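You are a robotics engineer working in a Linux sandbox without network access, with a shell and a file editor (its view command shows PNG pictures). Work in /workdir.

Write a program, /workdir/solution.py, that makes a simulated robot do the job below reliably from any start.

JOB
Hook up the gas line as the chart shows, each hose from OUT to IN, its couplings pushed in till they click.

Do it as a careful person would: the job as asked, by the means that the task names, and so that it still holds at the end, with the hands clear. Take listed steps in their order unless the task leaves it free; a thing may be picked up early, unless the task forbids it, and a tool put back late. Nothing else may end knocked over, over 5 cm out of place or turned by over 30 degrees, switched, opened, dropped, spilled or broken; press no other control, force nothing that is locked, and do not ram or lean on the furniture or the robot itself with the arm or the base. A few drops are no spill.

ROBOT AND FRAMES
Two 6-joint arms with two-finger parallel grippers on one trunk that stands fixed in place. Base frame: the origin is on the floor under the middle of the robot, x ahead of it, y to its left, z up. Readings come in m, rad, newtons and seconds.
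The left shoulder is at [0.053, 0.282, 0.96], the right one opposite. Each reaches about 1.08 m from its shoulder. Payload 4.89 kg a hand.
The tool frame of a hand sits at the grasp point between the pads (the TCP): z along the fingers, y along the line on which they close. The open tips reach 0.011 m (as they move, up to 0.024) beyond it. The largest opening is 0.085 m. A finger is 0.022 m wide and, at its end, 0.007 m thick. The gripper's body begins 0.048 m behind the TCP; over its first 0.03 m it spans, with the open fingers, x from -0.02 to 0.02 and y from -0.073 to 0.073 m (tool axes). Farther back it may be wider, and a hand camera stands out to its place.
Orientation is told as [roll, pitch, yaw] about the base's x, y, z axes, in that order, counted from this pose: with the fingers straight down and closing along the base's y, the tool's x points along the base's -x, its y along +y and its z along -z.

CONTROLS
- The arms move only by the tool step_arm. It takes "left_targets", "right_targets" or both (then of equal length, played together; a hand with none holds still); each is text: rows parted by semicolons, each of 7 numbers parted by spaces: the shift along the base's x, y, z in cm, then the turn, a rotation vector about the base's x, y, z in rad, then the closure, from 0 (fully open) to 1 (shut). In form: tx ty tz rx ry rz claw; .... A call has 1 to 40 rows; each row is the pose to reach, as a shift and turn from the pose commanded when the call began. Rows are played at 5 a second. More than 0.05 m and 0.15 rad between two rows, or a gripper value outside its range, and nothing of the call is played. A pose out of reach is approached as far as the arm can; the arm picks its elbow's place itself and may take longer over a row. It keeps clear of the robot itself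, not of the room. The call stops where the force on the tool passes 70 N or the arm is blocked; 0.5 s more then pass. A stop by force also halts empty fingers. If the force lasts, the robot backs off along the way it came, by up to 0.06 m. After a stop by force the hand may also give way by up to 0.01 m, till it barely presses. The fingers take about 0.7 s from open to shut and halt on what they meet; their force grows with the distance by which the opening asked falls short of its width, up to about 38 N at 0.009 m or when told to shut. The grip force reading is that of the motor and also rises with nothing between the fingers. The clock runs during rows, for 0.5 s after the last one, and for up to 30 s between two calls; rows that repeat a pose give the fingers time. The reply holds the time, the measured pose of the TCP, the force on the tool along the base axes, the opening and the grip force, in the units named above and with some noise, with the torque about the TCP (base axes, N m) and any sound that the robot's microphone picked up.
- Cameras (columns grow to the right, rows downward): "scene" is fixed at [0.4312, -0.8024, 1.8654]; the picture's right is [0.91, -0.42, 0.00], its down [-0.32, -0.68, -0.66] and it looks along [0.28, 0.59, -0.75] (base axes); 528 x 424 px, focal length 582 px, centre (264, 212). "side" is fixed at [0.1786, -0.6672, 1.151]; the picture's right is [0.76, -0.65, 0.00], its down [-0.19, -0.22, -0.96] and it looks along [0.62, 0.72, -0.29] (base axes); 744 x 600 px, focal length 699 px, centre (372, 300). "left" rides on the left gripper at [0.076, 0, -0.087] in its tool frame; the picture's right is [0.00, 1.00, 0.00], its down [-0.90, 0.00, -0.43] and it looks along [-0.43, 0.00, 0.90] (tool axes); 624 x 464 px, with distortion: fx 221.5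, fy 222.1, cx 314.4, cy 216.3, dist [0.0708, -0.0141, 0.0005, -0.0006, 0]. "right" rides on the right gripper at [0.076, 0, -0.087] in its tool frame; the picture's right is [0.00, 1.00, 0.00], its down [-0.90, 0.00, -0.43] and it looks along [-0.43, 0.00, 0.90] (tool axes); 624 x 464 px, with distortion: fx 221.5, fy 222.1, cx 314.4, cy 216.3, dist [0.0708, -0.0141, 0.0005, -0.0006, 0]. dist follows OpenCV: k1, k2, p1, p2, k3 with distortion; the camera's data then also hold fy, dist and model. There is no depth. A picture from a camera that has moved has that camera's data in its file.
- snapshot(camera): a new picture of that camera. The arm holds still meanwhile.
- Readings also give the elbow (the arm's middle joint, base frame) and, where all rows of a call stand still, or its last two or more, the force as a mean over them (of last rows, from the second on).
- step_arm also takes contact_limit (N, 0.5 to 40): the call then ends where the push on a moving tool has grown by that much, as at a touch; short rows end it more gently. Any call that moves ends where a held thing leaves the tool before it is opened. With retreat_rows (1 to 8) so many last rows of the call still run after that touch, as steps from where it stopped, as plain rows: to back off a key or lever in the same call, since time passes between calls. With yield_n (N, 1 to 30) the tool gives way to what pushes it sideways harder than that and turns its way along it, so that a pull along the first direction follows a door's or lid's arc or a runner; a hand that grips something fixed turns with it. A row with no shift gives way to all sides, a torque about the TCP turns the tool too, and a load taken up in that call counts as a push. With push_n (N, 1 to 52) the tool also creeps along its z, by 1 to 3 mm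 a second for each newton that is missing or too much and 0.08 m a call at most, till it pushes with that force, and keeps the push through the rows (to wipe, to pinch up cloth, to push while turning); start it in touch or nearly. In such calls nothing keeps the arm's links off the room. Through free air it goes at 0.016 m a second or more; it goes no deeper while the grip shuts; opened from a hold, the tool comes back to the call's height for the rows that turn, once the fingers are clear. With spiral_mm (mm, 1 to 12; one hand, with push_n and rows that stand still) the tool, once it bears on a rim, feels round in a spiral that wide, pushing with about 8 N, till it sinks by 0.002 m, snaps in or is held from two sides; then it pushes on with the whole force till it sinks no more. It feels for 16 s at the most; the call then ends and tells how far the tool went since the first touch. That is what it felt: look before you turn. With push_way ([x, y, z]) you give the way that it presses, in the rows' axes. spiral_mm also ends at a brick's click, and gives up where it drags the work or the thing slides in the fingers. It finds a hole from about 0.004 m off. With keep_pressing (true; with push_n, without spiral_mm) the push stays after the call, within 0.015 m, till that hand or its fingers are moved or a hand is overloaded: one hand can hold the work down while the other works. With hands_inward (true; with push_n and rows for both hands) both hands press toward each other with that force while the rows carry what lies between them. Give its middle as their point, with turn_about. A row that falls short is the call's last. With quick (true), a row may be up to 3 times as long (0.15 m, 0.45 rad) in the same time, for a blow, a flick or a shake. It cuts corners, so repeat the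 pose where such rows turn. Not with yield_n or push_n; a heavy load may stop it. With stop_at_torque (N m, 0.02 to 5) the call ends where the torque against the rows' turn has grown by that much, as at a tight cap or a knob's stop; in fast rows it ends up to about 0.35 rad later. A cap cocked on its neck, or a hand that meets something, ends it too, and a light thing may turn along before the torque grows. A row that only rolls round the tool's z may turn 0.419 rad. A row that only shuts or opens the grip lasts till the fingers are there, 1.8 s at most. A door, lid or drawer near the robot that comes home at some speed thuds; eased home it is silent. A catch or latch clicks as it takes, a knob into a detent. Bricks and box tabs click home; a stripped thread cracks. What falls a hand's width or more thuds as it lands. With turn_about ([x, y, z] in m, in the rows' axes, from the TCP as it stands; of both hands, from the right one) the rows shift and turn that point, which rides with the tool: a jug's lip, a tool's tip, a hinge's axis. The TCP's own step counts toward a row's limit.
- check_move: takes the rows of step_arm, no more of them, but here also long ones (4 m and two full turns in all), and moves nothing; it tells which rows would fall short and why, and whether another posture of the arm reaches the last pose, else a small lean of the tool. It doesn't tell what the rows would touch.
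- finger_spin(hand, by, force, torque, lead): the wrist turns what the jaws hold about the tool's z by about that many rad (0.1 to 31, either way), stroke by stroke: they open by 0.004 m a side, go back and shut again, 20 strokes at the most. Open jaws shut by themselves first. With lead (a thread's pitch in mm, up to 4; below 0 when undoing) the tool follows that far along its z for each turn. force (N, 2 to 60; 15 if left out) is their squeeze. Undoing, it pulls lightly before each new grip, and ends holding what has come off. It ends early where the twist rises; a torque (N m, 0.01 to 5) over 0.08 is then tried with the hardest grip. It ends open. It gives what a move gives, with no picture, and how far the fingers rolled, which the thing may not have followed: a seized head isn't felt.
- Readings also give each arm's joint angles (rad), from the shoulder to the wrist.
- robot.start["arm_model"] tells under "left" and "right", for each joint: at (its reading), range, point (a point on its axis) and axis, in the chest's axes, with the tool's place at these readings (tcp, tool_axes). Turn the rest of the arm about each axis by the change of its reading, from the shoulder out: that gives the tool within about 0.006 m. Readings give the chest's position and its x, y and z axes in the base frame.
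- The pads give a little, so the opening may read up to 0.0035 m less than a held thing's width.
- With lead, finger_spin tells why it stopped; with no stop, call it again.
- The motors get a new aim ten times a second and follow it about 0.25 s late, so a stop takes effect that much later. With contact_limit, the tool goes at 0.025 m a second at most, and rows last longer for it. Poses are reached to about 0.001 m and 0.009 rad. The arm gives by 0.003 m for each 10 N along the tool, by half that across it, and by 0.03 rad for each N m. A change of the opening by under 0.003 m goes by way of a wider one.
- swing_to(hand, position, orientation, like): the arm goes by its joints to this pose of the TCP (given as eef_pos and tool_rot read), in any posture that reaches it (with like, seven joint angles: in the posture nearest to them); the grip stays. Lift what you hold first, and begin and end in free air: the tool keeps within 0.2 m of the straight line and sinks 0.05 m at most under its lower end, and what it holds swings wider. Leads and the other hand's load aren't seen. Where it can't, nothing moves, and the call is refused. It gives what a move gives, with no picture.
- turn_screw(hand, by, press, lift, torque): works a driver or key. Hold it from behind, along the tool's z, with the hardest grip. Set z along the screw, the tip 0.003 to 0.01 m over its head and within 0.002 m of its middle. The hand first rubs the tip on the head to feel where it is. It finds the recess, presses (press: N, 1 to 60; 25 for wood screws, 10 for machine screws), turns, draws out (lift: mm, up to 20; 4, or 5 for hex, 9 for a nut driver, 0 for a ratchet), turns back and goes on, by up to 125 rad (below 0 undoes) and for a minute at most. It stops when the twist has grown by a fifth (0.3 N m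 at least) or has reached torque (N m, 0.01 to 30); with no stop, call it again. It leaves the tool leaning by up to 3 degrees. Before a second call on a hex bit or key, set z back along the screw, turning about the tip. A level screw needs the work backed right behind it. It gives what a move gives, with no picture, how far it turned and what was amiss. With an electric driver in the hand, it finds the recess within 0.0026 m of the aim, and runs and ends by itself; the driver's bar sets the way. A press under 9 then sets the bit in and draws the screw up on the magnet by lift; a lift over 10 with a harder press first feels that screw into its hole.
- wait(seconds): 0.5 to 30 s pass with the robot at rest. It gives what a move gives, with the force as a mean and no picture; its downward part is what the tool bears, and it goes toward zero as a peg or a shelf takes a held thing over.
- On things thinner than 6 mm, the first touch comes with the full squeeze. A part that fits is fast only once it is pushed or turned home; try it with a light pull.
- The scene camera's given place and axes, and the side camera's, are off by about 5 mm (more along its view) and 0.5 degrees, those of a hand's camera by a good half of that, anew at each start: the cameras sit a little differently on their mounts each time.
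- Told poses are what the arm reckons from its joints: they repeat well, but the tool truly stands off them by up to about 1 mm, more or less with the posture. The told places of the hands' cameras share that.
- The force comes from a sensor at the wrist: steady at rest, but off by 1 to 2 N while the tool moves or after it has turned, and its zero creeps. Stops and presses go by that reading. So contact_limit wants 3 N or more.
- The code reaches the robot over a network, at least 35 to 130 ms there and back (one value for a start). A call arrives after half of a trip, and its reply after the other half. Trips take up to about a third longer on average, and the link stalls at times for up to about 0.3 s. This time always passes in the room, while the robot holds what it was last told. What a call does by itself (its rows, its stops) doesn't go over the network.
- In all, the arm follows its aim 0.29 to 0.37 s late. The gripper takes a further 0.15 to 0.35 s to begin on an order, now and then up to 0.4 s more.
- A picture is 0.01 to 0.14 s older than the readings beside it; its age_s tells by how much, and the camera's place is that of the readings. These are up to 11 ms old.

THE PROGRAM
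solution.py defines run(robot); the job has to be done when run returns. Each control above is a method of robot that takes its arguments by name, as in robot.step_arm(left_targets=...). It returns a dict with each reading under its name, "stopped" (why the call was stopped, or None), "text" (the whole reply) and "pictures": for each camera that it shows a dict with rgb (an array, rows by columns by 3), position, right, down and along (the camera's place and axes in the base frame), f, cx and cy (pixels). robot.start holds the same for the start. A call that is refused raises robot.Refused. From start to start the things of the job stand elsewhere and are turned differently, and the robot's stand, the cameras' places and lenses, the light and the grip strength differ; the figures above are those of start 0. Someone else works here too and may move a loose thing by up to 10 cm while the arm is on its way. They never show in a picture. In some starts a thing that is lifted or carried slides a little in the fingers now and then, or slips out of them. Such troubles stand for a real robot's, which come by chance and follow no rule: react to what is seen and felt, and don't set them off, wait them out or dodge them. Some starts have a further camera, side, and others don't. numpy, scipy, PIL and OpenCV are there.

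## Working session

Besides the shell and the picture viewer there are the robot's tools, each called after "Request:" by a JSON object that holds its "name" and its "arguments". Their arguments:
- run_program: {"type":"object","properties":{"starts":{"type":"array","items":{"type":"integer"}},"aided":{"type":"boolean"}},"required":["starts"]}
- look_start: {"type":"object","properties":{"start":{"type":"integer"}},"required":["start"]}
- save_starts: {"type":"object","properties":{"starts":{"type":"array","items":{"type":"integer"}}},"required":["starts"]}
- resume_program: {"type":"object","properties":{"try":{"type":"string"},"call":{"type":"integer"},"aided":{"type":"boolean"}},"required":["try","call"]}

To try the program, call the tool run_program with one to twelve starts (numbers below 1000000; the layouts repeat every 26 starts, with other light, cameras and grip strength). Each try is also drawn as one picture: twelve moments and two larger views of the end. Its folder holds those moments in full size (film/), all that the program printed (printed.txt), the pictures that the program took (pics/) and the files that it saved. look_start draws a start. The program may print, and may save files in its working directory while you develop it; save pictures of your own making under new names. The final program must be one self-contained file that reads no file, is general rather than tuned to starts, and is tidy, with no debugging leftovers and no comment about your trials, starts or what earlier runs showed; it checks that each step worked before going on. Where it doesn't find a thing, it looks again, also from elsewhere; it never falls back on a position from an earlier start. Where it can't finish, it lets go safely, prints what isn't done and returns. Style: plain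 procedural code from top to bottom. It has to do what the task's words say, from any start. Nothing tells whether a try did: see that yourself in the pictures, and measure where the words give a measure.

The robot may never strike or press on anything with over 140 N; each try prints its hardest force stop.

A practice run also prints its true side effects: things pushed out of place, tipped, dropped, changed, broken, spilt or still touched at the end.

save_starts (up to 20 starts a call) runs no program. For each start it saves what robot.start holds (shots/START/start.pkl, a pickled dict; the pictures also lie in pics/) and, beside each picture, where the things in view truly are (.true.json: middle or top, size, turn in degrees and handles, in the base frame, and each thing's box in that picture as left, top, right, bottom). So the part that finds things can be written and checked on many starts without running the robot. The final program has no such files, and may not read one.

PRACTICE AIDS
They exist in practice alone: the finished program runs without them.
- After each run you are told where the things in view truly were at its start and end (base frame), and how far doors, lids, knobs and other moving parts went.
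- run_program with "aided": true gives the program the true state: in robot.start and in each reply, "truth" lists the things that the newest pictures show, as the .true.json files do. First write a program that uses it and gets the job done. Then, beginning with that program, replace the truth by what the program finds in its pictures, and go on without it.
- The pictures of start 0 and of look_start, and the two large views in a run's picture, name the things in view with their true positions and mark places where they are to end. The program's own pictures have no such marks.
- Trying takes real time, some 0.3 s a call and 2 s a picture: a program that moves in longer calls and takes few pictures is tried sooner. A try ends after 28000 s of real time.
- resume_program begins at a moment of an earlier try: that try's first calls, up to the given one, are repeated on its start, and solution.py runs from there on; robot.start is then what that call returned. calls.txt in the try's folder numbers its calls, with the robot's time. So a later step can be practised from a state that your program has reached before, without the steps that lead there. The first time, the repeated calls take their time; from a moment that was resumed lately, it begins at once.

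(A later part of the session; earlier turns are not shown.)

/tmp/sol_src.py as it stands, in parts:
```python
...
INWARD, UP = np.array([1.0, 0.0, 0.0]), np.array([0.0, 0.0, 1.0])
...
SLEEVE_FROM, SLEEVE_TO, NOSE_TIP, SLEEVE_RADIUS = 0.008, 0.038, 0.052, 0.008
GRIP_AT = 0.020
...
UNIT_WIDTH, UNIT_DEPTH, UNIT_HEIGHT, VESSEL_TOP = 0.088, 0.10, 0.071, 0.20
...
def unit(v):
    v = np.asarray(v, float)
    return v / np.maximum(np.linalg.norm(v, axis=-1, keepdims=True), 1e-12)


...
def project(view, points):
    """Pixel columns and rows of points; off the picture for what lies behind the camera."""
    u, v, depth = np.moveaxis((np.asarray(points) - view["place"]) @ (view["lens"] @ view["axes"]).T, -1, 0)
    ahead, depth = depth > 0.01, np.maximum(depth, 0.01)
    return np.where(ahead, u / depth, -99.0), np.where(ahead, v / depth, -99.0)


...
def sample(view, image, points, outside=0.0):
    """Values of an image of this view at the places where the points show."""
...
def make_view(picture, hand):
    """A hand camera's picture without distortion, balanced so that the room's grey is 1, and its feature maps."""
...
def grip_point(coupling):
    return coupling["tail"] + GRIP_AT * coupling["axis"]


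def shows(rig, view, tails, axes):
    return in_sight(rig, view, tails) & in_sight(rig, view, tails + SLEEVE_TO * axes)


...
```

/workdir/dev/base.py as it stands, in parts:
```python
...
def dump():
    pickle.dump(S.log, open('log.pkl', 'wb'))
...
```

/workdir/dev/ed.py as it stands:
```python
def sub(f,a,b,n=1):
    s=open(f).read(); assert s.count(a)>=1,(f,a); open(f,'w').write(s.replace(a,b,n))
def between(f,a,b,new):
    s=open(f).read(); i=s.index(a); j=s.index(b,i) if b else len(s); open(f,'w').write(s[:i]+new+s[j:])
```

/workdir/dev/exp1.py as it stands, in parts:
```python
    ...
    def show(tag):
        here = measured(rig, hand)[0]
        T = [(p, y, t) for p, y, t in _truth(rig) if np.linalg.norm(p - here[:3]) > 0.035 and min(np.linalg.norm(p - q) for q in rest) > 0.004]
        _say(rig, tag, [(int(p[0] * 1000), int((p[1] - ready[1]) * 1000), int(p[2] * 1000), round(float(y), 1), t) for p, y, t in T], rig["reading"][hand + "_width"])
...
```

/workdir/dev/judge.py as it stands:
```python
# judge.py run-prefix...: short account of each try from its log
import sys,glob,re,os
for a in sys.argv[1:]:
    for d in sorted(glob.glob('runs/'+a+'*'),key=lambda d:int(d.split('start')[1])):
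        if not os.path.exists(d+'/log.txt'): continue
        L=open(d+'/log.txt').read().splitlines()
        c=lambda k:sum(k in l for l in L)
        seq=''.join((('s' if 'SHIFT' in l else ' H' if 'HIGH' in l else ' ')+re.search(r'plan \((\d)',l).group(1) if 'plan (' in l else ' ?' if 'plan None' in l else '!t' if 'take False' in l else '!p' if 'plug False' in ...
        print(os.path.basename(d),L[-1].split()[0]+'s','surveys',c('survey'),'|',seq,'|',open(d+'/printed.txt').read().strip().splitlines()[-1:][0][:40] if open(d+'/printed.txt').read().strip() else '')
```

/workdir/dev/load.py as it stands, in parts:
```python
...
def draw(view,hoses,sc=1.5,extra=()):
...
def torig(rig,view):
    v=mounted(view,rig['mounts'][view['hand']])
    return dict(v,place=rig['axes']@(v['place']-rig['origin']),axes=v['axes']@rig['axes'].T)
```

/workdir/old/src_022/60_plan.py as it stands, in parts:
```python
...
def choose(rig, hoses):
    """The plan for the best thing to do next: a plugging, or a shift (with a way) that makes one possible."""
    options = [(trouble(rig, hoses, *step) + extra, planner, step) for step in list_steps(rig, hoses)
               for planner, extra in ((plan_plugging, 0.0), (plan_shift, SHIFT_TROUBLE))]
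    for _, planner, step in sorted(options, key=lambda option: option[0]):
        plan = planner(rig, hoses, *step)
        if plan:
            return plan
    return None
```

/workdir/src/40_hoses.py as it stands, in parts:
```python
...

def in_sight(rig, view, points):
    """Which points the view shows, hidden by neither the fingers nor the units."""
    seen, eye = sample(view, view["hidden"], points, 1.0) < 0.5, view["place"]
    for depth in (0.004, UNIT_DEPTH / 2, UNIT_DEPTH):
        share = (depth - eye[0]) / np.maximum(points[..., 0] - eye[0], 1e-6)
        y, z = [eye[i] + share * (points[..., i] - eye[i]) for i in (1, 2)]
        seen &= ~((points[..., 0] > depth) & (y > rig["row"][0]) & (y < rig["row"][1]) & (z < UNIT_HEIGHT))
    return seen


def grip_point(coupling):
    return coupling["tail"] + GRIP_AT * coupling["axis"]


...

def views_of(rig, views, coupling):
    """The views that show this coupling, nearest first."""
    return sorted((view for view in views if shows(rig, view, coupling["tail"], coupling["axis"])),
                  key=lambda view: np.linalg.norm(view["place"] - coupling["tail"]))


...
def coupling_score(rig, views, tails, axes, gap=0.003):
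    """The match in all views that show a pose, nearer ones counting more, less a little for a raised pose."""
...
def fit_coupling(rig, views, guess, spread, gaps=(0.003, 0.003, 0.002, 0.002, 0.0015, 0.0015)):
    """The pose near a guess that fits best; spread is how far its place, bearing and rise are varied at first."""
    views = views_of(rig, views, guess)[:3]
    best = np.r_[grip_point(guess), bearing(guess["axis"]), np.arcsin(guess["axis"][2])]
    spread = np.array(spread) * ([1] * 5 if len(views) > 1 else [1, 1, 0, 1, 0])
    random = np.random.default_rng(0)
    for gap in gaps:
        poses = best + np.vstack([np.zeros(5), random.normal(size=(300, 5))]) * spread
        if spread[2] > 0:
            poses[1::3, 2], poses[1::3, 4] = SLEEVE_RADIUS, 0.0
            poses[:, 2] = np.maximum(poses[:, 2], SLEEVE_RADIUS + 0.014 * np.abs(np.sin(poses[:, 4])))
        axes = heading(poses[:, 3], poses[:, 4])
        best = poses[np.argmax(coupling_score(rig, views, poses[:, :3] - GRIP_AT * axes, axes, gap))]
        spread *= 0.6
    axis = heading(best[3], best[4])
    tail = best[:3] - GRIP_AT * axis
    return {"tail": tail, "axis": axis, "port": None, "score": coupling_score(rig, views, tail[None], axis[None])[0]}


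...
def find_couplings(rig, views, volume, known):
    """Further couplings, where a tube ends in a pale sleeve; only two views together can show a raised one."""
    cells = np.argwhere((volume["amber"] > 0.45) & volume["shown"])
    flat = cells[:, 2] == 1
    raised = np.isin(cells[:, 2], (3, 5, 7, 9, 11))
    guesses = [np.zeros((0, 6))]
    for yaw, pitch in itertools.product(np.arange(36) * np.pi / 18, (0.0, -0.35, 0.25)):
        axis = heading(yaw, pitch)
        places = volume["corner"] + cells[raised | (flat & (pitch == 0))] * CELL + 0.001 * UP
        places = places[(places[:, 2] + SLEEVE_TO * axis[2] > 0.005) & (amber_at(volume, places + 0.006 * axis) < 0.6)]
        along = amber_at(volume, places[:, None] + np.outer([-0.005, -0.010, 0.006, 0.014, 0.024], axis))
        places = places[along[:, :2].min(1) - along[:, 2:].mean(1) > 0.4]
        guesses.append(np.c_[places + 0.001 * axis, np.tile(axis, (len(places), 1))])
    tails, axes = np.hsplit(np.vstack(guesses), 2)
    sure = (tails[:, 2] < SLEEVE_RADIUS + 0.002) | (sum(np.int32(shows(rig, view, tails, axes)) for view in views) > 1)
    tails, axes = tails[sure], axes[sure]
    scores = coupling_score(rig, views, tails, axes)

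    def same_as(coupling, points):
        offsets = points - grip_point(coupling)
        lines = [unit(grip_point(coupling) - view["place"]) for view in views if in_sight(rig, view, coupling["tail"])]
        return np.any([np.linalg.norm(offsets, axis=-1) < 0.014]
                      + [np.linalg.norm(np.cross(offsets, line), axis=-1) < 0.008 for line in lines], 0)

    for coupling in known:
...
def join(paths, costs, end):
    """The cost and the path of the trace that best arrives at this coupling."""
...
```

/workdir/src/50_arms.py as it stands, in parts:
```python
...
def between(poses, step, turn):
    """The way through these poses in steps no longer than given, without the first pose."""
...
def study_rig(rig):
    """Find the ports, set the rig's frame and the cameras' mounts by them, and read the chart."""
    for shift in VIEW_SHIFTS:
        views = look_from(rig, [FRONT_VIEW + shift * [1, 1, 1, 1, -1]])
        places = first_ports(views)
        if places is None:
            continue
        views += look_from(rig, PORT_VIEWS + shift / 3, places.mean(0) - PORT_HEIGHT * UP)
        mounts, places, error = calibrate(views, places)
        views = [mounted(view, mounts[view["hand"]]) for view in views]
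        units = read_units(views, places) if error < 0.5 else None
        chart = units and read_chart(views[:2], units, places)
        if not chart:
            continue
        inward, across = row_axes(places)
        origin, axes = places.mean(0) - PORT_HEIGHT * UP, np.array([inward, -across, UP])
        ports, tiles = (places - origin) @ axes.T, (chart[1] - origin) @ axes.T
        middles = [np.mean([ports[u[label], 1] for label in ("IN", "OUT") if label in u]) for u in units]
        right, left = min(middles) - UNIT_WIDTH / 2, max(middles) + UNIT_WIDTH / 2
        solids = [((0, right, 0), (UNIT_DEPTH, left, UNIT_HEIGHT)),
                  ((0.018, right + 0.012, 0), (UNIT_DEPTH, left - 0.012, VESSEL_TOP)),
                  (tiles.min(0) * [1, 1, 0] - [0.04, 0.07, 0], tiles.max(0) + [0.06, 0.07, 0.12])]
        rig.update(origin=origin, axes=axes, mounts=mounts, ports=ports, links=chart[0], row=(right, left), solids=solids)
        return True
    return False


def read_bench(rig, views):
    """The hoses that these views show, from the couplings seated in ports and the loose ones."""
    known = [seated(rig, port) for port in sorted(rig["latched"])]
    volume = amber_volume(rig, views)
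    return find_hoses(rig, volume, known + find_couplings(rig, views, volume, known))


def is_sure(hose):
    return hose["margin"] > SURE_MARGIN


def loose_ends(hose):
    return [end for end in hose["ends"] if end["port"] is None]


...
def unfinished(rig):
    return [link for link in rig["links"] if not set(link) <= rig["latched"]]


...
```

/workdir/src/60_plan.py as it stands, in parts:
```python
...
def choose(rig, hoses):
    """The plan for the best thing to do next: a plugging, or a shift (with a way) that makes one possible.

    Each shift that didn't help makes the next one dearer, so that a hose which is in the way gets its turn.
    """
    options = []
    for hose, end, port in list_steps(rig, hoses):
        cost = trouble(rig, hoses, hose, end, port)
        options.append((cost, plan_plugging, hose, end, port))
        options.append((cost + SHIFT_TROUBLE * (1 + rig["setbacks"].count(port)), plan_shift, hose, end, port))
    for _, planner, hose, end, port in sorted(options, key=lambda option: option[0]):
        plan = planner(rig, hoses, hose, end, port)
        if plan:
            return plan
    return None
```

```bash
cd /workdir && cp -r src old/src_026 && python3 - <<'E'
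import sys; sys.path.insert(0,'dev')
from ed import *
sub('src/60_plan.py','''or a shift (with a way) that makes one possible.

    Each shift that didn't help makes the next one dearer, so that a hose which is in the way gets its turn.
    """''','''or a shift (with a way) that makes one possible."""''')
sub('src/60_plan.py','SHIFT_TROUBLE * (1 + rig["setbacks"].count(port))','SHIFT_TROUBLE')
E
diff old/src_022/60_plan.py src/60_plan.py; python3 dev/judge.py 016 022 023 026; ls runs | tr '\n' ' '; du -sh runs; df -h /workdir | tail -1
```

```text
139c139
< def way_to_port(grasp, handle, goal, stretch):
---
> def way_to_port(grasp, handle, goal, hoist):
142c142,143
<     With a stretch, the hose is hoisted and drawn along it. That frees it of the others and lays its other end on top.
---
>     With a hoist (top, y from, y to), the hose is lifted and drawn along that stretch. That frees it of the others and
>     lays its other end on top.
146c147
<     if stretch is None:
---
>     if hoist is None:
148,149c149,151
<     return [start, changed(start, z=CARRY), changed(start, x=HOIST_X, z=HOIST),
<             *[changed(goal, x=HOIST_X, y=y, z=HOIST) for y in stretch],
---
>     top, y_from, y_to = hoist
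>     return [start, changed(start, z=CARRY), changed(start, x=HOIST_X, z=top),
>             *[changed(goal, x=HOIST_X, y=y, z=z) for y, z in ((y_from, top), (y_from, HOIST), (y_to, HOIST))],
153,156d154
< def hands_for(y):
<     return sorted(HANDS, key=lambda hand: -SIDE[hand] * y)
< 
< 
176a175,188
> def crossings(hose, other):
>     """At how many places two tubes lie across each other."""
>     near = np.linalg.norm(hose["path"][:, None, :2] - other["path"][:, :2], axis=2).min(1) < 0.0075
>     return np.count_nonzero(np.diff(np.r_[0, near]) > 0)
> 
> 
> def list_hoists(rig, hoses, hose, port):
>     """The ways to hoist a hose for this plugging, best first. One that may be linked with another is lifted clear."""
>     if partner_of(rig, port) in rig["latched"]:
>         return [None]
>     linked = any(crossings(hose, other) > 1 for other in hoses if other is not hose)
>     return [(top, *best_hoist(rig, hoses, hose, port)[1]) for top in ([CLEAR, HOIST] if linked else [HOIST])]
> 
> 
178c190
<     """A hand that can take this coupling cleanly and bring it to the port, its handle, and its stretch; or None."""
---
>     """A hand that can take this coupling cleanly and bring it to the port, its handle, and its hoist; or None."""
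182c194
<     stretch = None if partner_of(rig, port) in rig["latched"] else best_hoist(rig, hoses, hose, port)[1]
---
>     hands = hands_for(handle["point"][1] + rig["ports"][port, 1])
184c196
<     for hand, yaw in itertools.product(hands_for(handle["point"][1] + rig["ports"][port, 1]), yaws):
---
>     for hoist, hand, yaw in itertools.product(list_hoists(rig, hoses, hose, port), hands, yaws):
187,188c199,201
<         if in_reach(rig, hand, way_to_grasp(grasp) + way_to_port(grasp, handle, home, stretch) + [changed(home, z=TRAVEL)]):
<             return {"hand": hand, "handle": dict(handle, yaw=yaw), "port": port, "stretch": stretch}
---
>         way = way_to_grasp(grasp) + way_to_port(grasp, handle, home, hoist) + [changed(home, z=TRAVEL)]
>         if in_reach(rig, hand, way):
>             return {"hand": hand, "handle": dict(handle, yaw=yaw), "port": port, "hoist": hoist}
263,266c276,282
<     options = [(trouble(rig, hoses, *step) + extra, planner, step) for step in list_steps(rig, hoses)
<                for planner, extra in ((plan_plugging, 0.0), (plan_shift, SHIFT_TROUBLE))]
<     for _, planner, step in sorted(options, key=lambda option: option[0]):
<         plan = planner(rig, hoses, *step)
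---
>     options = []
>     for hose, end, port in list_steps(rig, hoses):
>         cost = trouble(rig, hoses, hose, end, port)
>         options.append((cost, plan_plugging, hose, end, port))
>         options.append((cost + SHIFT_TROUBLE, plan_shift, hose, end, port))
>     for _, planner, hose, end, port in sorted(options, key=lambda option: option[0]):
>         plan = planner(rig, hoses, hose, end, port)
016_start106 359s surveys 9 |  4 1 6 2 3 0 7 5 | The gas line is hooked up as the chart s
016_start112 368s surveys 10 |  6 2 5 7 4 1 s3 3 0 | The gas line is hooked up as the chart s
016_start114 355s surveys 9 |  4 1 3 0 6 2 5 7 | The gas line is hooked up as the chart s
016_start115 374s surveys 10 |  4 1 3 0 s6 2 6 5 7 | The gas line is hooked up as the chart s
016_start116 400s surveys 11 |  4 1 s6 6 2 5 7 s3 3 0 | The gas line is hooked up as the chart s
016_start117 348s surveys 9 |  4 1 6 2 5 7 3 0 | The gas line is hooked up as the chart s
016_start119 374s surveys 10 |  4 1 6 2 5 7 s3 3 0 | The gas line is hooked up as the chart s
016_start121 2828s surveys 44 |  4 1 3 0!h!h!h!p 0!h!h!h!p 0!h!h!h!p 0!h!h!h!p 0!h!h!h!p 0!h!h!h!p 0!h!h!h!p 0!h!h!h!p 0!h!h!h!p 0!h!h!h!p 0!h!h!h!p 0!h!h!h!p s0 s0 0!h!h!h!p 0!h!h!h!p 0!h!h!h!p 0!h!h!h!p s2 6 2 7 5 0!h!h!h!p 0!h!h!h!p ? 0!h!h!h!p 0!h!h!h!p 0!h!h!h!p 0!h!h!h!p 0!h!h!h!p 0!h!h!h!p s0 | Not done: the hose from port 1 (OUT) to 
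016_start123 446s surveys 12 |  6 2 5 7 4(LOST)!p 1 s4 4!h(LOST)!h!p 4 3 0 | The gas line is hooked up as the chart s
016_start124 370s surveys 10 |  4 1 3 0 s6 6 2 7 5 | The gas line is hooked up as the chart s
016_start125 388s surveys 14 |  2 6 5 7 4 1 3 0 | The gas line is hooked up as the chart s
016_start127 332s surveys 9 |  4 1 2 6 5 7 3 0 | The gas line is hooked up as the chart s
022_start5 865s surveys 33 |  2 6 4 s1 s1 s1 s1 s1 s1 s1 s1 3 0 1 7 5( slid5.0)!p 5 | The gas line is hooked up as the chart s
022_start121 477s surveys 11 |  4(LOST)!p 1 4 3( slid2.5)( slid2.4) 0 s2 6 2 7 5 | The gas line is hooked up as the chart s
022_start123 394s surveys 9 |  6 2( slid3.4)( slid2.5) 5 7 4( slid3.1)( slid2.7) 1 3( slid3.8)( slid3.7) 0 | The gas line is hooked up as the chart s
022_start130 391s surveys 9 |  4( slid2.2)( slid2.2) 1 6 2 5 7 3 0 | The gas line is hooked up as the chart s
022_start131 480s surveys 11 |  4( slid2.4) 1 3 0 s2 2 6( slid2.2) 5 s7 7 | The gas line is hooked up as the chart s
022_start133 464s surveys 11 |  4 1 3 0 s6 s2 6 2 5 7 | The gas line is hooked up as the chart s
022_start135 734s surveys 28 |  6( slid2.9)( slid2.5) 2 4 s1 s1 s1 s1 s1 s1 1 3 0 7 5 | The gas line is hooked up as the chart s
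022_start137 541s surveys 13 |  4( slid4.1)!p 1 4 3 0( slid8.6)!p 0( slid4.2)!p 0 s2 6 2 5 7 | The gas line is hooked up as the chart s
022_start146 438s surveys 10 |  4 1 3 0 s2 6 2 5 7 | The gas line is hooked up as the chart s
022_start148 570s surveys 12 |  6 2 4 1 7!f!h!h!p 5 7 s3 s3 3 0 | The gas line is hooked up as the chart s
022_start152 525s surveys 12 |  4 1 6 2 5 7 3( slid2.6)( slid4.7)( slid4.7)!p s3 s3 3 0 | The gas line is hooked up as the chart s
022_start154 448s surveys 10 |  4 1 3 0 s2 6 2 5 7 | The gas line is hooked up as the chart s
023_start27 512s surveys 12 |  4 1 3 0 s2 2 s6 s6 5 7 6 | The gas line is hooked up as the chart s
023_start29 470s surveys 11 |  1 4 3 0 s6 s2 6 2 5 7 | The gas line is hooked up as the chart s
023_start31 591s surveys 20 |  6 2 5!t 4 s1 s1 7 5 3 0 s1 1 | The gas line is hooked up as the chart s
023_start33 430s surveys 10 |  4 1 3 0 s2 6 2 5 7 | The gas line is hooked up as the chart s
023_start42 426s surveys 9 |  4 1 3 0 2 6 5 7 | The gas line is hooked up as the chart s
023_start44 532s surveys 13 |  6 2 4 1(LOST)!p 1 7 5 s3 s0 s3 3( slid2.7)( slid2.9) 0 | The gas line is hooked up as the chart s
023_start47 625s surveys 25 |  2( slid2.6)( slid2.4) 6 5!t 4 1 3( slid2.8)( slid2.7) 0 5!t 5!t 7( slid5.1)!p 5 7 | The gas line is hooked up as the chart s
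023_start48 407s surveys 9 |  4( slid3.3)( slid2.4) 1 6 2 5 7 3 0 | The gas line is hooked up as the chart s
023_start50 426s surveys 10 |  4 1 3 0 s2 6 2 5 7 | The gas line is hooked up as the chart s
023_start51 403s surveys 9 |  2 6 5 7 4 1 3 0 | The gas line is hooked up as the chart s
023_start57 668s surveys 20 |  6 2 4 s1 s1 7( slid4.3)!p 5 7( slid12.5)!p 7 s1 3 0 1( slid3.8) | The gas line is hooked up as the chart s
023_start83 763s surveys 26 |  2 6 4 s1 s1 7 5 s1 3 0 s1!t s1 1( slid15.6)!p s1!t ? 1!h | The gas line is hooked up as the chart s
026_start70 493s surveys 11 |  6 2 H4 1 7 5 s3 s3 3 0 | The gas line is hooked up as the chart s
026_start73 485s surveys 15 |  6 2 5 7(LOST)!p 7 H4 1 3 0 | The gas line is hooked up as the chart s
026_start96 617s surveys 14 |  6 2 H4 1( slid2.1)( slid2.1) 7( slid2.2)( slid2.3) 5 s3 s3 s0 s0 0( slid2.2) s3 3 | The gas line is hooked up as the chart s
026_start99 721s surveys 26 |  6 2 5!t H4( slid3.5)( slid3.1) 1 3(LOST)!p 5!t 3 0 5!f!f( slid3.0)!f!p 7( slid2.7)( slid2.2) 5 | The gas line is hooked up as the chart s
026_start109 539s surveys 18 |  2 6 H4 s1 1 H3 0 7 5 | The gas line is hooked up as the chart s
026_start122 478s surveys 11 |  2 6( slid2.7)( slid2.4) H4( slid2.4)( slid2.4) 1 7 5 s3 s3 3 0 | The gas line is hooked up as the chart s
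026_start151 572s surveys 23 |  2 6 5!t H4 1 3 0 5 7 | The gas line is hooked up as the chart s
026_start161 582s surveys 20 |  6 2 H4 s1 s1 1 H3 0 7 5 | The gas line is hooked up as the chart s
026_start187 508s surveys 16 |  6 2 H4 1 H3 0 7 5 | The gas line is hooked up as the chart s
026_start213 1214s surveys 66 |  2 6 H4 s1 s1 3 7 5 s0 1 ? ? ? s0*POP*STRUCK 1 ? ? ? s0*POP*STRUCK s0!t s4!t s4!t s4!t s4!t s4!t s0 ? ? ? s4!t | Not done: the hose from port 5 (OUT) to 
026_start239 574s surveys 20 |  2 6 H4 s1 s1 1 H3 0 7 5 | The gas line is hooked up as the chart s
026_start265 497s surveys 16 |  2 6 H4 1 H3 0 7 5 | The gas line is hooked up as the chart s
003_start0 004_start0 005_start0 006_start0 007_start0 008_start1 008_start14 008_start18 008_start22 008_start23 008_start24 008_start5 008_start7 009_start0 009_start14 009_start16 009_start21 009_start22 009_start25 010_start0 010_start14 010_start16 010_start25 011_start0 011_start1 011_start14 011_start16 011_start2 011_start25 011_start3 011_start5 012_start1 012_start2 013_start1 013_start14 013_start18 013_start21 013_start22 013_start24 013_start25 013_start4 013_start5 013_start7 014_start1 014_start14 014_start16 014_start24 014_start25 014_start4 014_start5 014_start6 014_start7 014_start9 015_start5 016_start106 016_start112 016_start114 016_start115 016_start116 016_start117 016_start119 016_start121 016_start123 016_start124 016_start125 016_start127 017_start121 018_start121 019_start121 020_start121 021_start121 022_start121 022_start123 022_start130 022_start131 022_start133 022_start135 022_start137 022_start146 022_start148 022_start152 022_start154 022_start5 023_start27 023_start29 023_start31 023_start33 023_start42 023_start44 023_start47 023_start48 023_start50 023_start51 023_start57 023_start83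 024_start0 025_start83 026_start109 026_start122 026_start151 026_start161 026_start187 026_start213 026_start239 026_start265 026_start70 026_start73 026_start96 026_start99 8.6G	runs
/dev/vda        252G   11G   72G  13% /
```

```bash
cd /workdir && cat dev/load.py; for r in 026_start99 026_start151 023_start47 023_start31; do echo == $r; grep -B3 -A4 "plan (5" runs/$r/log.txt | cut -c1-260 | grep -v "unreach\|ports\|slide" | head -24; done
```

```text
import glob, pickle, sys, time, json, os, numpy as np, cv2
from PIL import Image
np.set_printoptions(precision=4, suppress=True, linewidth=160)
SRC=''.join(open(f).read() for f in sorted(glob.glob('/workdir/src/*.py')))
open('/tmp/sol_src.py','w').write(SRC)
exec(compile(SRC,'/tmp/sol_src.py','exec'))
COL=[(255,0,0),(0,200,0),(0,80,255),(255,0,255),(0,220,220),(255,255,0),(0,0,0),(255,255,255)]*3
def draw(view,hoses,sc=1.5,extra=()):
    im=np.clip(view['rgb']*140,0,255).astype('u1'); im=cv2.resize(im,None,fx=sc,fy=sc)
    def px(P): return np.int32((np.stack(project(view,P),-1)+0.5)*sc)
    for h,c in list(zip(hoses,COL))+[({'path':np.zeros((0,3)),'ends':list(extra)},(255,255,0))]:
        for p in px(h['path']): cv2.circle(im,tuple(p.tolist()),1,c,-1)
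        for e in h['ends']:
            a,b=px(np.array([e['tail'],e['tail']+NOSE_TIP*e['axis']]))
            if min(a.min(),b.min())>0: cv2.line(im,tuple(a.tolist()),tuple(b.tolist()),c,1)
    return im
def torig(rig,view):
    v=mounted(view,rig['mounts'][view['hand']])
    return dict(v,place=rig['axes']@(v['place']-rig['origin']),axes=v['axes']@rig['axes'].T)
== 026_start99
149 d8 survey [2, 6] <(-74,335,14|0.7|0.6) (-135,408,8|0.6|1.0) c7 m48> <(-158,162,8|-1.6|0.9) (-62,154,8|-1.6|0.8) c10 m45> <(106,-432,9|0.1|1.0) (119,-332,3|0.2|0.0) c12 m0>
159 d9 survey [2, 6] <(106,-432,8|0.1|1.0) (83,-340,20|0.2|0.8) c22 m33> <(-134,408,8|0.6|1.0) (-77,334,14|0.5|0.6) c12 m43> <(-73,158,48|-1.7|0.5) (-158,161,8|-1.6|0.8) c16 m39>
159   plan (5, 'right', [0.083, -0.34, 0.02], 0.19, 0.008, 'plug -0.02') [(7, 1.8), (5, 0.0), (1, 1.4), (4, 0.0), (0, 3.5), (3, 5.1)]
166   d10 close ([0.9, 2.5, 0.0], 20.2, (-0.31, 0.83))
172    take False [0.078, -0.338, 0.036, 0.102, 0.299] [-1.1, 1.0, 1.9] 0.0
184 d11 survey [2, 6] <(-74,335,10|0.7|0.6) (-134,409,9|0.7|1.0) c9 m46> <(-63,155,8|-1.7|0.8) (-158,162,8|-1.7|0.9) c9 m46> <(105,-431,9|0.1|1.0) (120,-334,3|0.1|0.0) c12 m0>
--
348 d20 survey [1, 2, 4, 6] <(-69,340,9|0.7|1.0) (-134,409,8|0.6|1.0) c8 m47> <(106,-432,9|0.1|1.0) (120,-335,3|0.1|0.0) c13 m0>
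357 d21 survey [1, 2, 4, 6] <(84,-340,17|0.2|0.8) (106,-432,8|0.1|1.0) c18 m37> <(-134,409,9|0.6|0.9) (-69,340,9|0.7|0.9) c7 m48>
357   plan (5, 'right', [0.084, -0.34, 0.017], 0.2, 0.008, 'plug -0.02') [(5, 0.7), (7, 1.9), (0, 2.4), (3, 0.8)]
363   d22 close ([0.8, 1.7, 0.0], 17.4, (-0.37, 0.78))
370    take False [0.08, -0.339, 0.037, 0.144, 0.302] [-1.0, -1.1, 4.8] 0.0
375     missed {'right': [-0.0, 0.0, -0.004, -0.001, -0.009]}
--
521 d31 survey [0, 1, 2, 3, 4, 6] <(105,-432,9|0.1|1.0) (120,-336,3|0.1|0.0) c13 m0>
530 d32 survey [0, 1, 2, 3, 4, 6] <(89,-340,15|0.1|0.9) (105,-432,8|0.1|1.0) c15 m40>
530   plan (5, 'right', [0.089, -0.34, 0.015], 0.13, 0.008, 'plug -0.02') [(5, 1.4), (7, 1.8)]
538   d33 close ([2.7, 4.4, -2.3], 12.6, (-0.25, 0.88))
570      ['push_n', 'push_way', 'spiral_mm'] [-0.042, -0.102, 0.051, 0.011, 0.524] [-0.8, 0.5, 1.2] 0.0156 ['the right tool went since the first touch: [0.0066, -0.0016, -0.0048]', 'stopped in row 2 (right hand): sank']
570    feel_in False [-0.042, -0.102, 0.051, 0.011, 0.524] [-0.8, 0.5, 1.2] 0.0156
--
664     seat [-0.2, 0.0, -0.3] [-4.3, -1.4, 0.3]
676 d36 survey [0, 1, 2, 3, 4, 6, 7] <7 (-162,-127,8|0.9|0.9) c13 m42>
676   plan (5, 'right', [-0.162, -0.127, 0.008], 0.92, 0.008, 'plug None') [(5, -5.9)]
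== 026_start151
155 d9 survey [2, 6] <(-134,408,8|0.6|1.0) (-74,333,12|0.5|0.6) c12 m43> <(-63,155,8|-1.7|0.8) (-158,162,8|-1.7|0.9) c9 m46> <(106,-430,9|0.1|1.0) (120,-337,3|0.0|0.0) c12 m0>
164 d10 survey [2, 6] <(89,-338,18|0.1|1.0) (106,-431,8|0.1|1.0) c14 m41> <(-134,409,8|0.6|1.0) (-77,334,14|0.5|0.7) c12 m43> <(-62,154,8|-1.6|0.8) (-157,162,8|-1.6|0.9) c10 m45>
164   plan (5, 'right', [0.089, -0.338, 0.018], 0.12, 0.008, 'plug -0.02') [(5, 0.0), (7, 1.8), (1, 1.4), (4, 0.0), (0, 5.6), (3, 7.1)]
171   d11 close ([1.8, 2.0, 0.0], 18.2, (-0.07, 0.98))
178    take False [0.085, -0.337, 0.038, 0.109, 0.302] [-2.9, 0.8, 7.4] 0.0
183     missed {'right': [0.001, 0.0, -0.005, 0.0, 0.0]}
--
447 d26 survey [0, 1, 2, 3, 4, 6] <(106,-430,9|0.1|1.0) (121,-338,3|0.0|0.0) c13 m0>
457 d27 survey [0, 1, 2, 3, 4, 6] <(106,-430,8|0.1|1.0) (121,-335,11|0.1|0.0) c13 m0>
466 d28 survey [0, 1, 2, 3, 4, 6] <4 1 c45 m10> <(100,-337,8|0.1|1.0) (107,-430,9|0.1|1.0) c7 m48>
466   plan (5, 'right', [0.1, -0.337, 0.008], 0.07, 0.008, 'plug -0.02') [(5, 0.7), (7, 1.8)]
472   d29 close ([1.2, 0.8, -0.4], 8.0, (0.0, 1.05))
508      ['push_n', 'push_way', 'spiral_mm'] [-0.024, -0.098, 0.061, 0.009, 0.266] [-0.5, -0.1, -1.8] 0.0157 ['the right tool went since the first touch: [0.0086, 0.0011, -0.0008]', 'heard: snap', 'stopped in row 2 (right hand): sank']
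508    feel_in True [-0.024, -0.098, 0.061, 0.009, 0.266] [-0.5, -0.1, -1.8] 0.0157
== 023_start47
124     missed {'right': [0.005, -0.0, -0.0, -0.001, 0.01]}
130 d7 survey [2, 6] <(-74,334,14|0.7|0.6) (-135,408,8|0.7|1.0) c8 m47> <(-158,162,8|-1.6|0.9) (-63,154,8|-1.6|0.8) c9 m46> <(106,-430,9|0.1|0.9) (120,-329,3|0.2|0.0) c13 m0>
140 d8 survey [2, 6] <(-135,408,8|0.6|1.0) (-78,333,13|0.5|0.7) c11 m44> <(87,-340,24|0.1|1.0) (107,-431,8|0.1|1.0) c17 m38> <(-63,154,8|-1.6|0.8) (-158,162,8|-1.6|0.8) c11 m44>
140   plan (5, 'right', [0.087, -0.34, 0.024], 0.12, 0.008, 'plug -0.02') [(5, 0.0), (7, 1.8), (1, 1.4), (4, 0.0), (0, 5.5), (3, 7.1)]
147   d9 close ([1.3, 3.4, 0.0], 23.7, (-0.05, 0.97))
153    take False [0.083, -0.337, 0.04, 0.1, 0.298] [-0.3, 0.2, -0.4] 0.0
164 d10 survey [2, 6] <(-135,408,8|0.6|1.0) (-77,332,17|0.5|0.6) c19 m36> <(-158,162,8|-1.6|0.9) (-63,155,8|-1.7|0.8) c9 m46> <(106,-431,9|0.1|0.9) (119,-329,3|0.2|0.0) c12 m0>
174 d11 survey [2, 6] <(-135,408,8|0.6|1.0) (-75,335,13|0.7|0.6) c8 m47> <(-158,162,8|-1.6|0.8) (-63,154,8|-1.6|0.7) c11 m44> <(106,-432,8|0.1|1.0) (120,-336,11|0.0|0.0) c14 m0> <(-32,102,43|0.1|0.3) (-20,-234,6|-1.0|0.0) c58 m0>
--
396     pushed True [-19.7, -0.6, 0.9] [0.003, 0.283]
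407 d24 survey [0, 1, 2, 3, 4, 6] <(106,-430,9|0.1|0.9) (119,-328,3|0.2|0.0) c12 m0>
416 d25 survey [0, 1, 2, 3, 4, 6] <(87,-340,23|0.1|1.0) (106,-431,8|0.1|1.0) c16 m39>
416   plan (5, 'right', [0.087, -0.34, 0.023], 0.13, 0.008, 'plug -0.02') [(5, 0.7), (7, 1.8)]
422   d26 close ([0.8, 3.2, 0.0], 23.1, (-0.08, 0.98))
429    take False [0.082, -0.337, 0.039, 0.11, 0.302] [-0.4, 0.1, -0.4] 0.0
440 d27 survey [0, 1, 2, 3, 4, 6] <(106,-430,10|0.1|0.9) (120,-338,3|0.1|0.0) c12 m0>
449 d28 survey [0, 1, 2, 3, 4, 6] <(89,-340,22|0.1|1.0) (106,-431,8|0.1|1.0) c15 m40>
449   plan (5, 'right', [0.089, -0.34, 0.022], 0.13, 0.008, 'plug -0.02') [(5, 1.4), (7, 1.8)]
456   d29 close ([0.6, 3.9, 0.0], 22.1, (-0.01, 0.97))
462    take False [0.083, -0.337, 0.039, 0.118, 0.298] [-0.1, 0.3, 0.8] 0.0
473 d30 survey [0, 1, 2, 3, 4, 6] <(107,-431,9|0.1|0.9) (120,-333,3|0.1|0.0) c12 m0>
482 d31 survey [0, 1, 2, 3, 4, 6] <(89,-340,22|0.1|1.0) (106,-431,8|0.1|1.0) c14 m41>
--
519      ['contact_limit'] [-0.086, -0.431, 0.031, 0.091, 0.298] [0.3, 0.4, 0.7] 0.0155 [" as was asked; the commanded pose now lies on the row's line, as far along as the tool got"]
== 023_start31
136     missed {'left': [0.007, -0.001, -0.0, 0.001, 0.013]}
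143 d7 survey [2, 6] <(-10,324,8|0.5|0.9) (-57,407,9|0.5|1.0) c8 m47> <(-88,153,9|-1.0|0.9) (-169,102,8|-1.1|1.0) c9 m46> <(74,-414,10|0.2|1.0) (83,-319,3|0.1|0.0) c12 m0>
152 d8 survey [2, 6] <(38,-333,49|0.2|1.0) (74,-415,8|0.1|1.0) c27 m28> <(-11,325,11|0.5|0.9) (-57,407,10|0.5|1.0) c8 m47> <(-169,103,8|-1.1|0.9) (-88,153,8|-1.0|0.8) c9 m46>
152   plan (5, 'right', [0.038, -0.333, 0.049], 0.17, 0.008, 'plug -0.02') [(5, 0.0), (7, 1.7), (4, 0.0), (1, 1.0), (3, 4.7), (0, 5.2)]
159   d9 close ([-5.2, 6.7, 0.0], 49.4, (-0.15, 0.78))
165    take False [0.027, -0.326, 0.064, 0.168, 0.303] [-0.1, 0.2, 0.1] 0.0
176 d10 survey [2, 6] <(-10,324,9|0.4|1.0) (-57,407,8|0.5|1.0) c8 m47> <(-169,103,8|-1.1|1.0) (-87,154,8|-1.0|0.9) c9 m46> <(74,-414,10|0.2|1.0) (85,-321,3|0.0|0.0) c13 m0>
185 d11 survey [2, 6] <(62,-320,9|0.1|0.9) (75,-415,8|0.1|1.0) c9 m46> <(-57,407,9|0.5|1.0) (-10,324,9|0.4|0.9) c9 m46> <(-170,103,8|-1.1|0.9) (-88,153,8|-1.0|0.8) c9 m46>
--
364     pushed True [-18.6, -0.1, 0.7] [-0.004, 0.267]
369     missed {'right': [0.005, -0.0, -0.0, 0.0, 0.009]}
375 d22 survey [2, 4, 6, 7] <4 (-70,199,9|0.8|0.9) c12 m43> <7 (-164,-113,8|0.9|0.9) c13 m42> <(-132,313,8|1.2|1.0) (-86,303,8|1.6|1.0) c10 m45>
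375   plan (5, 'right', [-0.164, -0.113, 0.008], 0.93, 0.008, 'plug None') [(1, -6.6), (5, -7.3), (0, 5.9), (3, 3.6)]
383   d23 close ([-1.0, -0.4, 0.0], 8.0, (0.0, 1.01))
404      ['push_n', 'push_way', 'spiral_mm'] [-0.028, -0.1, 0.061, -0.001, 0.29] [-1.4, -0.4, 1.2] 0.0157 ['the right tool went since the first touch: [0.0023, 0.0001, -0.0002]', 'stopped in row 2 (right hand): sank']
404    feel_in True [-0.028, -0.1, 0.061, -0.001, 0.29] [-1.4, -0.4, 1.2] 0.0157
```

```bash
cd /workdir && cat > dev/t_false.py <<'E'
exec(open('dev/load.py').read())
ims=[]
for d,k,p in (('026_start99',9,(83,-340,20)),('023_start31',8,(38,-333,49)),('026_start151',10,(89,-338,18))):
    D=pickle.load(open('runs/%s/d%02d_survey.pkl'%(d,k),'rb')); rig=D['rig']; views=[torig(rig,make_view(p_,h)) for h,p_,t in D['raw']]
    e=min((e for h in D['hoses'] for e in h['ends']),key=lambda e:np.linalg.norm(grip_point(e)-np.array(p)/1000))
    print(d,grip_point(e),e['axis'],[ (bool(shows(rig,v,e['tail'],e['axis'])), unit(grip_point(e)-v['place']).round(2).tolist()) for v in views], rig['row'])
    row=[]
    for v in views:
        im=draw(v,[],4,[e]); u,w=project(v,grip_point(e)); u,w=int(u*4),int(w*4)
        im=cv2.copyMakeBorder(im,600,600,600,600,0); u=np.clip(u,-400,624*4+400); w=np.clip(w,-400,464*4+400)
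        row.append(im[w+600-130:w+600+130,u+600-160:u+600+160])
    ims.append(np.hstack(row))
Image.fromarray(np.vstack(ims)).save('v/a.png')
E
python3 dev/t_false.py
```

```text
026_start99 [ 0.0829 -0.34    0.0202] [ 0.9318  0.1838 -0.3129] [(False, [0.34, -0.78, -0.53]), (False, [0.52, -0.28, -0.8]), (False, [0.26, -0.88, -0.39]), (True, [0.54, 0.22, -0.82])] (np.float64(-0.2597429913747569), np.float64(0.2885880807973453))
023_start31 [ 0.0379 -0.3327  0.0494] [ 0.9753  0.1646 -0.1473] [(False, [0.29, -0.8, -0.52]), (False, [0.48, -0.29, -0.83]), (False, [0.21, -0.91, -0.37]), (True, [0.47, 0.26, -0.84])] (np.float64(-0.25961018468108205), np.float64(0.28845505903775065))
026_start151 [ 0.0892 -0.3383  0.0182] [ 0.9906  0.1199 -0.0659] [(True, [0.35, -0.77, -0.53]), (False, [0.54, -0.27, -0.8]), (False, [0.26, -0.88, -0.39]), (True, [0.55, 0.22, -0.81])] (np.float64(-0.25934236711016945), np.float64(0.28826341588658305))
```

View /workdir/v/a.png

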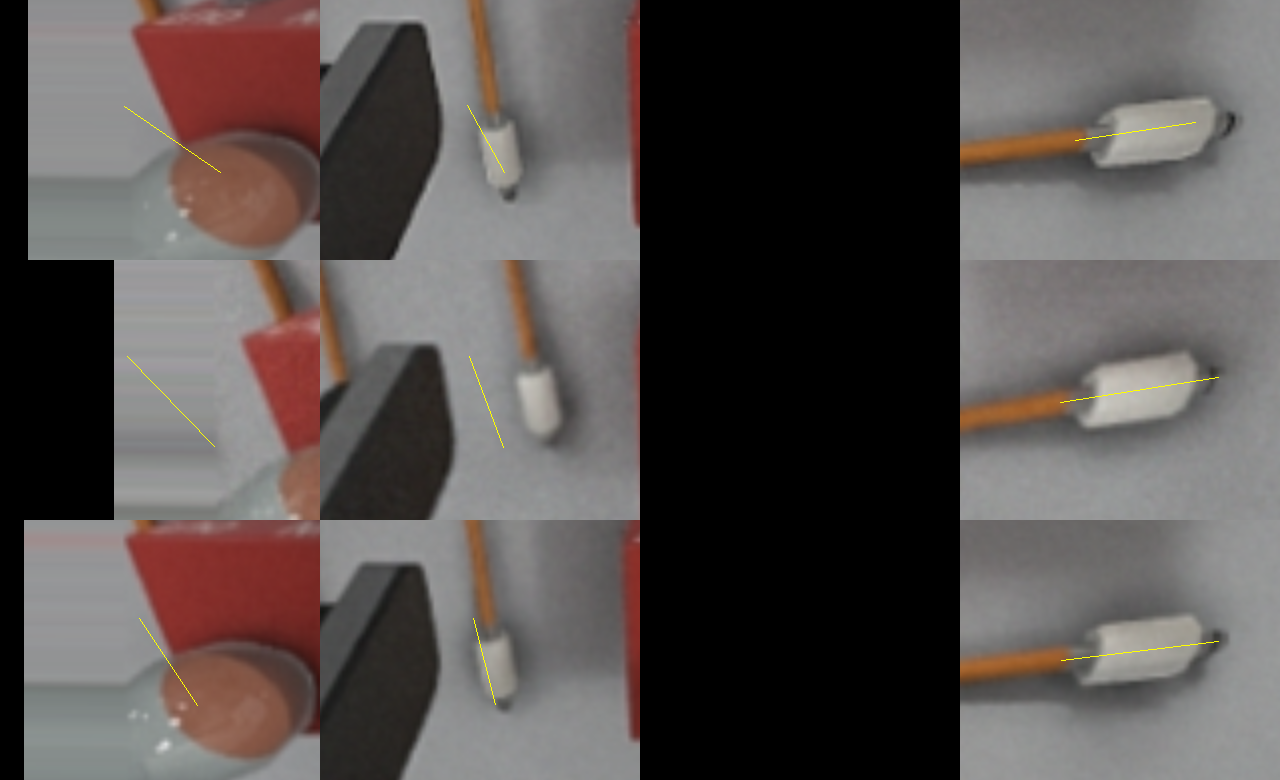

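```bash
cd /workdir && nproc && python3 - <<'E'
import sys; sys.path.insert(0,'dev')
from ed import *
f='src/40_hoses.py'
between(f,'def in_sight','def grip_point','''def in_sight(rig, view, points):
    """Which points the view shows, hidden by neither the fingers nor the units."""
    seen, lines = sample(view, view["hidden"], points, 1.0) < 0.5, points - view["place"] + 1e-9
    for low, high in rig["units"]:
        near, far = [(corner - view["place"]) / lines for corner in (low + 0.004 * INWARD, np.array(high))]
        enters, leaves = np.minimum(near, far).max(-1), np.maximum(near, far).min(-1)
        seen &= (enters > np.minimum(leaves, 1)) | (leaves < 0)
    return seen


''')
sub(f,'''def views_of(''','''def is_placed(rig, views, tails, axes):
    """Which poses the views can vouch for: those on the bench, and raised ones that two of them show."""
    return (tails[:, 2] < SLEEVE_RADIUS + 0.002) | (sum(np.int32(shows(rig, view, tails, axes)) for view in views) > 1)


def views_of(''')
sub(f,'''        best = poses[np.argmax(coupling_score(rig, views, poses[:, :3] - GRIP_AT * axes, axes, gap))]
''','''        tails = poses[:, :3] - GRIP_AT * axes
        allowed = is_placed(rig, views, tails, axes) | (spread[2] == 0)
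        best = poses[np.argmax(allowed * coupling_score(rig, views, tails, axes, gap))]
''')
sub(f,'''    sure = (tails[:, 2] < SLEEVE_RADIUS + 0.002) | (sum(np.int32(shows(rig, view, tails, axes)) for view in views) > 1)
    tails, axes = tails[sure], axes[sure]
''','''    placed = is_placed(rig, views, tails, axes)
    tails, axes = tails[placed], axes[placed]
''')
sub(f,'''where a tube ends in a pale sleeve; only two views together can show a raised one."""''','''where a tube ends in a pale sleeve."""''')
f='src/50_arms.py'
sub(f,'''        solids = [((0, right, 0), (UNIT_DEPTH, left, UNIT_HEIGHT)),
                  ((0.018, right + 0.012, 0), (UNIT_DEPTH, left - 0.012, VESSEL_TOP)),
                  (tiles.min(0) * [1, 1, 0] - [0.04, 0.07, 0], tiles.max(0) + [0.06, 0.07, 0.12])]
        rig.update(origin=origin, axes=axes, mounts=mounts, ports=ports, links=chart[0], row=(right, left), solids=solids)
''','''        boxes = [((0, right, 0), (UNIT_DEPTH, left, UNIT_HEIGHT)),
                 ((0.018, right + 0.012, 0), (UNIT_DEPTH, left - 0.012, VESSEL_TOP))]
        stand = (tiles.min(0) * [1, 1, 0] - [0.04, 0.07, 0], tiles.max(0) + [0.06, 0.07, 0.12])
        rig.update(origin=origin, axes=axes, mounts=mounts, ports=ports, links=chart[0], row=(right, left),
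                   units=boxes, solids=boxes + [stand])
''')
E
cat > dev/t_regress.py <<'E'
# t_regress.py run-prefix...: read every saved survey anew and compare with what was read in the run
import os; os.environ['OMP_NUM_THREADS']='1'; os.environ['OPENBLAS_NUM_THREADS']='1'
exec(open('dev/load.py').read())
cv2.setNumThreads(1)
import multiprocessing as mp
def fmt(hs): return ' '.join('<%s c%.0f m%.0f>' % (' '.join(str(e['port']) if e['port'] is not None else '(%.0f,%.0f,%.0f|%.1f)' % (*(grip_point(e) * 1000), e['score']) for e in h['ends']), h['cost'], h['margin']) for h in hs)
def same(a,b): return any(all(np.linalg.norm(grip_point(e)-grip_point(f))<0.006 for e,f in zip(a['ends'],ends)) for ends in (b['ends'],b['ends'][::-1]))
def one(f):
    D=pickle.load(open(f,'rb')); rig=D['rig']; rig.setdefault('units',rig['solids'][:2]); views=[torig(rig,make_view(p,h)) for h,p,t in D['raw']]
    new=read_bench(rig,views); old=D['hoses']
    o=[h for h in old if is_sure(h) and loose_ends(h)]; n=[h for h in new if is_sure(h) and loose_ends(h)]
    return f,len(unfinished(rig)),len(o),len(n),fmt([h for h in o if not any(same(h,g) for g in n)]),fmt([h for h in n if not any(same(h,g) for g in o)])
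fs=[f for a in sys.argv[1:] for f in sorted(glob.glob('runs/%s*/d*_survey.pkl'%a))]
with mp.Pool(os.cpu_count()) as p: R=p.map(one,fs,1)
pickle.dump(R,open('/tmp/regress.pkl','wb'))
print(len(R),'complete old',sum(r[2]>=r[1] for r in R),'new',sum(r[3]>=r[1] for r in R))
for r in R:
    if r[4]: print(r[0][5:-11],r[1:4],'OLD',r[4],'NEW',r[5])
E
time python3 dev/t_regress.py 026_start99 026_start151 023_start31 | cut -c1-220
```

```text
2
69 complete old 36 new 69
026_start99/d02 (4, 4, 4) OLD <(105,-432,8|1.0) (86,-339,16|0.9) c22 m33> NEW <(97,-337,9|0.9) (105,-432,8|1.0) c9 m46>
026_start99/d09 (3, 3, 3) OLD <(106,-432,8|1.0) (83,-340,20|0.8) c22 m33> NEW <(106,-432,8|1.0) (97,-337,8|0.9) c8 m47>
026_start99/d12 (3, 3, 3) OLD <(86,-342,24|1.0) (105,-432,8|1.0) c16 m39> NEW <(98,-337,8|0.9) (105,-432,8|1.0) c9 m46>
026_start99/d15 (3, 3, 3) OLD <(87,-342,24|1.0) (105,-433,8|1.0) c17 m38> NEW <(98,-337,8|0.9) (105,-433,8|1.0) c9 m46>
026_start99/d18 (2, 2, 2) OLD <(86,-342,24|1.0) (105,-432,8|1.0) c18 m37> NEW <(97,-337,8|0.9) (105,-432,8|1.0) c10 m45>
026_start99/d21 (2, 2, 2) OLD <(84,-340,17|0.8) (106,-432,8|1.0) c18 m37> NEW <(106,-432,8|1.0) (98,-337,8|0.9) c8 m47>
026_start99/d32 (1, 1, 1) OLD <(89,-340,15|0.9) (105,-432,8|1.0) c15 m40> NEW <(105,-432,8|1.0) (98,-337,8|0.9) c9 m46>
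026_start151/d10 (3, 3, 3) OLD <(89,-338,18|1.0) (106,-431,8|1.0) c14 m41> NEW <(106,-431,8|1.0) (97,-335,8|0.9) c8 m47>
026_start151/d17 (3, 3, 3) OLD <(86,-341,20|0.8) (106,-430,8|1.0) c17 m38> NEW <(106,-430,8|1.0) (99,-337,8|0.9) c8 m47>
026_start151/d24 (2, 2, 2) OLD <(88,-342,23|1.0) (106,-431,8|1.0) c17 m38> NEW <(99,-337,9|0.9) (106,-431,8|1.0) c9 m46>
023_start31/d08 (3, 3, 3) OLD <(38,-333,49|1.0) (74,-415,8|1.0) c27 m28> NEW <(62,-320,9|0.9) (74,-415,8|1.0) c9 m46>
023_start31/d14 (3, 3, 3) OLD <(74,-415,8|1.0) (44,-329,39|1.0) c28 m27> NEW <(62,-320,9|0.9) (74,-415,8|1.0) c9 m46>
real	1m16.121s
user	2m28.077s
sys	0m1.430s
```

```bash
cd /workdir && time python3 dev/t_regress.py 022 023_start2 023_start33 023_start4 023_start5 026_start7 026_start96 026_start10 026_start12 026_start16 026_start18 026_start23 026_start26 | cut -c1-220 > /tmp/reg.txt; head -50 /tmp/reg.txt; wc -l /tmp/reg.txt
```

```text
438 complete old 347 new 438
023_start47/d02 (4, 4, 4) OLD <(85,-341,27|1.0) (106,-431,8|1.0) c15 m40> NEW <(98,-336,9|0.9) (106,-431,8|1.0) c9 m46>
023_start47/d05 (4, 4, 4) OLD <(85,-339,20|0.8) (106,-431,8|1.0) c16 m39> NEW <(98,-336,9|0.8) (106,-431,8|1.0) c8 m47>
023_start47/d08 (3, 3, 3) OLD <(87,-340,24|1.0) (107,-431,8|1.0) c17 m38> NEW <(98,-336,9|0.8) (107,-431,8|1.0) c9 m46>
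023_start47/d15 (3, 3, 3) OLD <(87,-340,23|1.0) (106,-431,8|1.0) c15 m40> NEW <(97,-336,9|0.9) (106,-431,8|1.0) c9 m46>
023_start47/d22 (2, 2, 2) OLD <(86,-340,24|1.0) (106,-431,8|1.0) c17 m38> NEW <(98,-336,9|0.9) (106,-431,8|1.0) c9 m46>
023_start47/d25 (1, 1, 1) OLD <(87,-340,23|1.0) (106,-431,8|1.0) c16 m39> NEW <(98,-336,9|0.9) (106,-431,8|1.0) c8 m47>
023_start47/d28 (1, 1, 1) OLD <(89,-340,22|1.0) (106,-431,8|1.0) c15 m40> NEW <(98,-337,9|0.9) (106,-431,8|1.0) c9 m46>
023_start47/d31 (1, 1, 1) OLD <(89,-340,22|1.0) (106,-431,8|1.0) c14 m41> NEW <(99,-337,9|0.9) (106,-431,8|1.0) c9 m46>
026_start73/d06 (4, 4, 4) OLD <(89,-340,21|1.0) (106,-431,8|1.0) c15 m40> NEW <(97,-336,9|0.9) (106,-431,8|1.0) c10 m45>
026_start187/d02 (4, 4, 4) OLD <(73,-415,8|1.0) (41,-332,43|1.0) c29 m26> NEW <(61,-321,9|0.9) (73,-415,8|1.0) c9 m46>
026_start187/d11 (3, 3, 3) OLD <(73,-415,8|1.0) (41,-332,43|1.0) c32 m23> NEW <(61,-321,9|0.8) (73,-415,8|1.0) c10 m45>
12 /tmp/reg.txt
real	8m55.626s
user	17m29.254s
sys	0m9.687s
```

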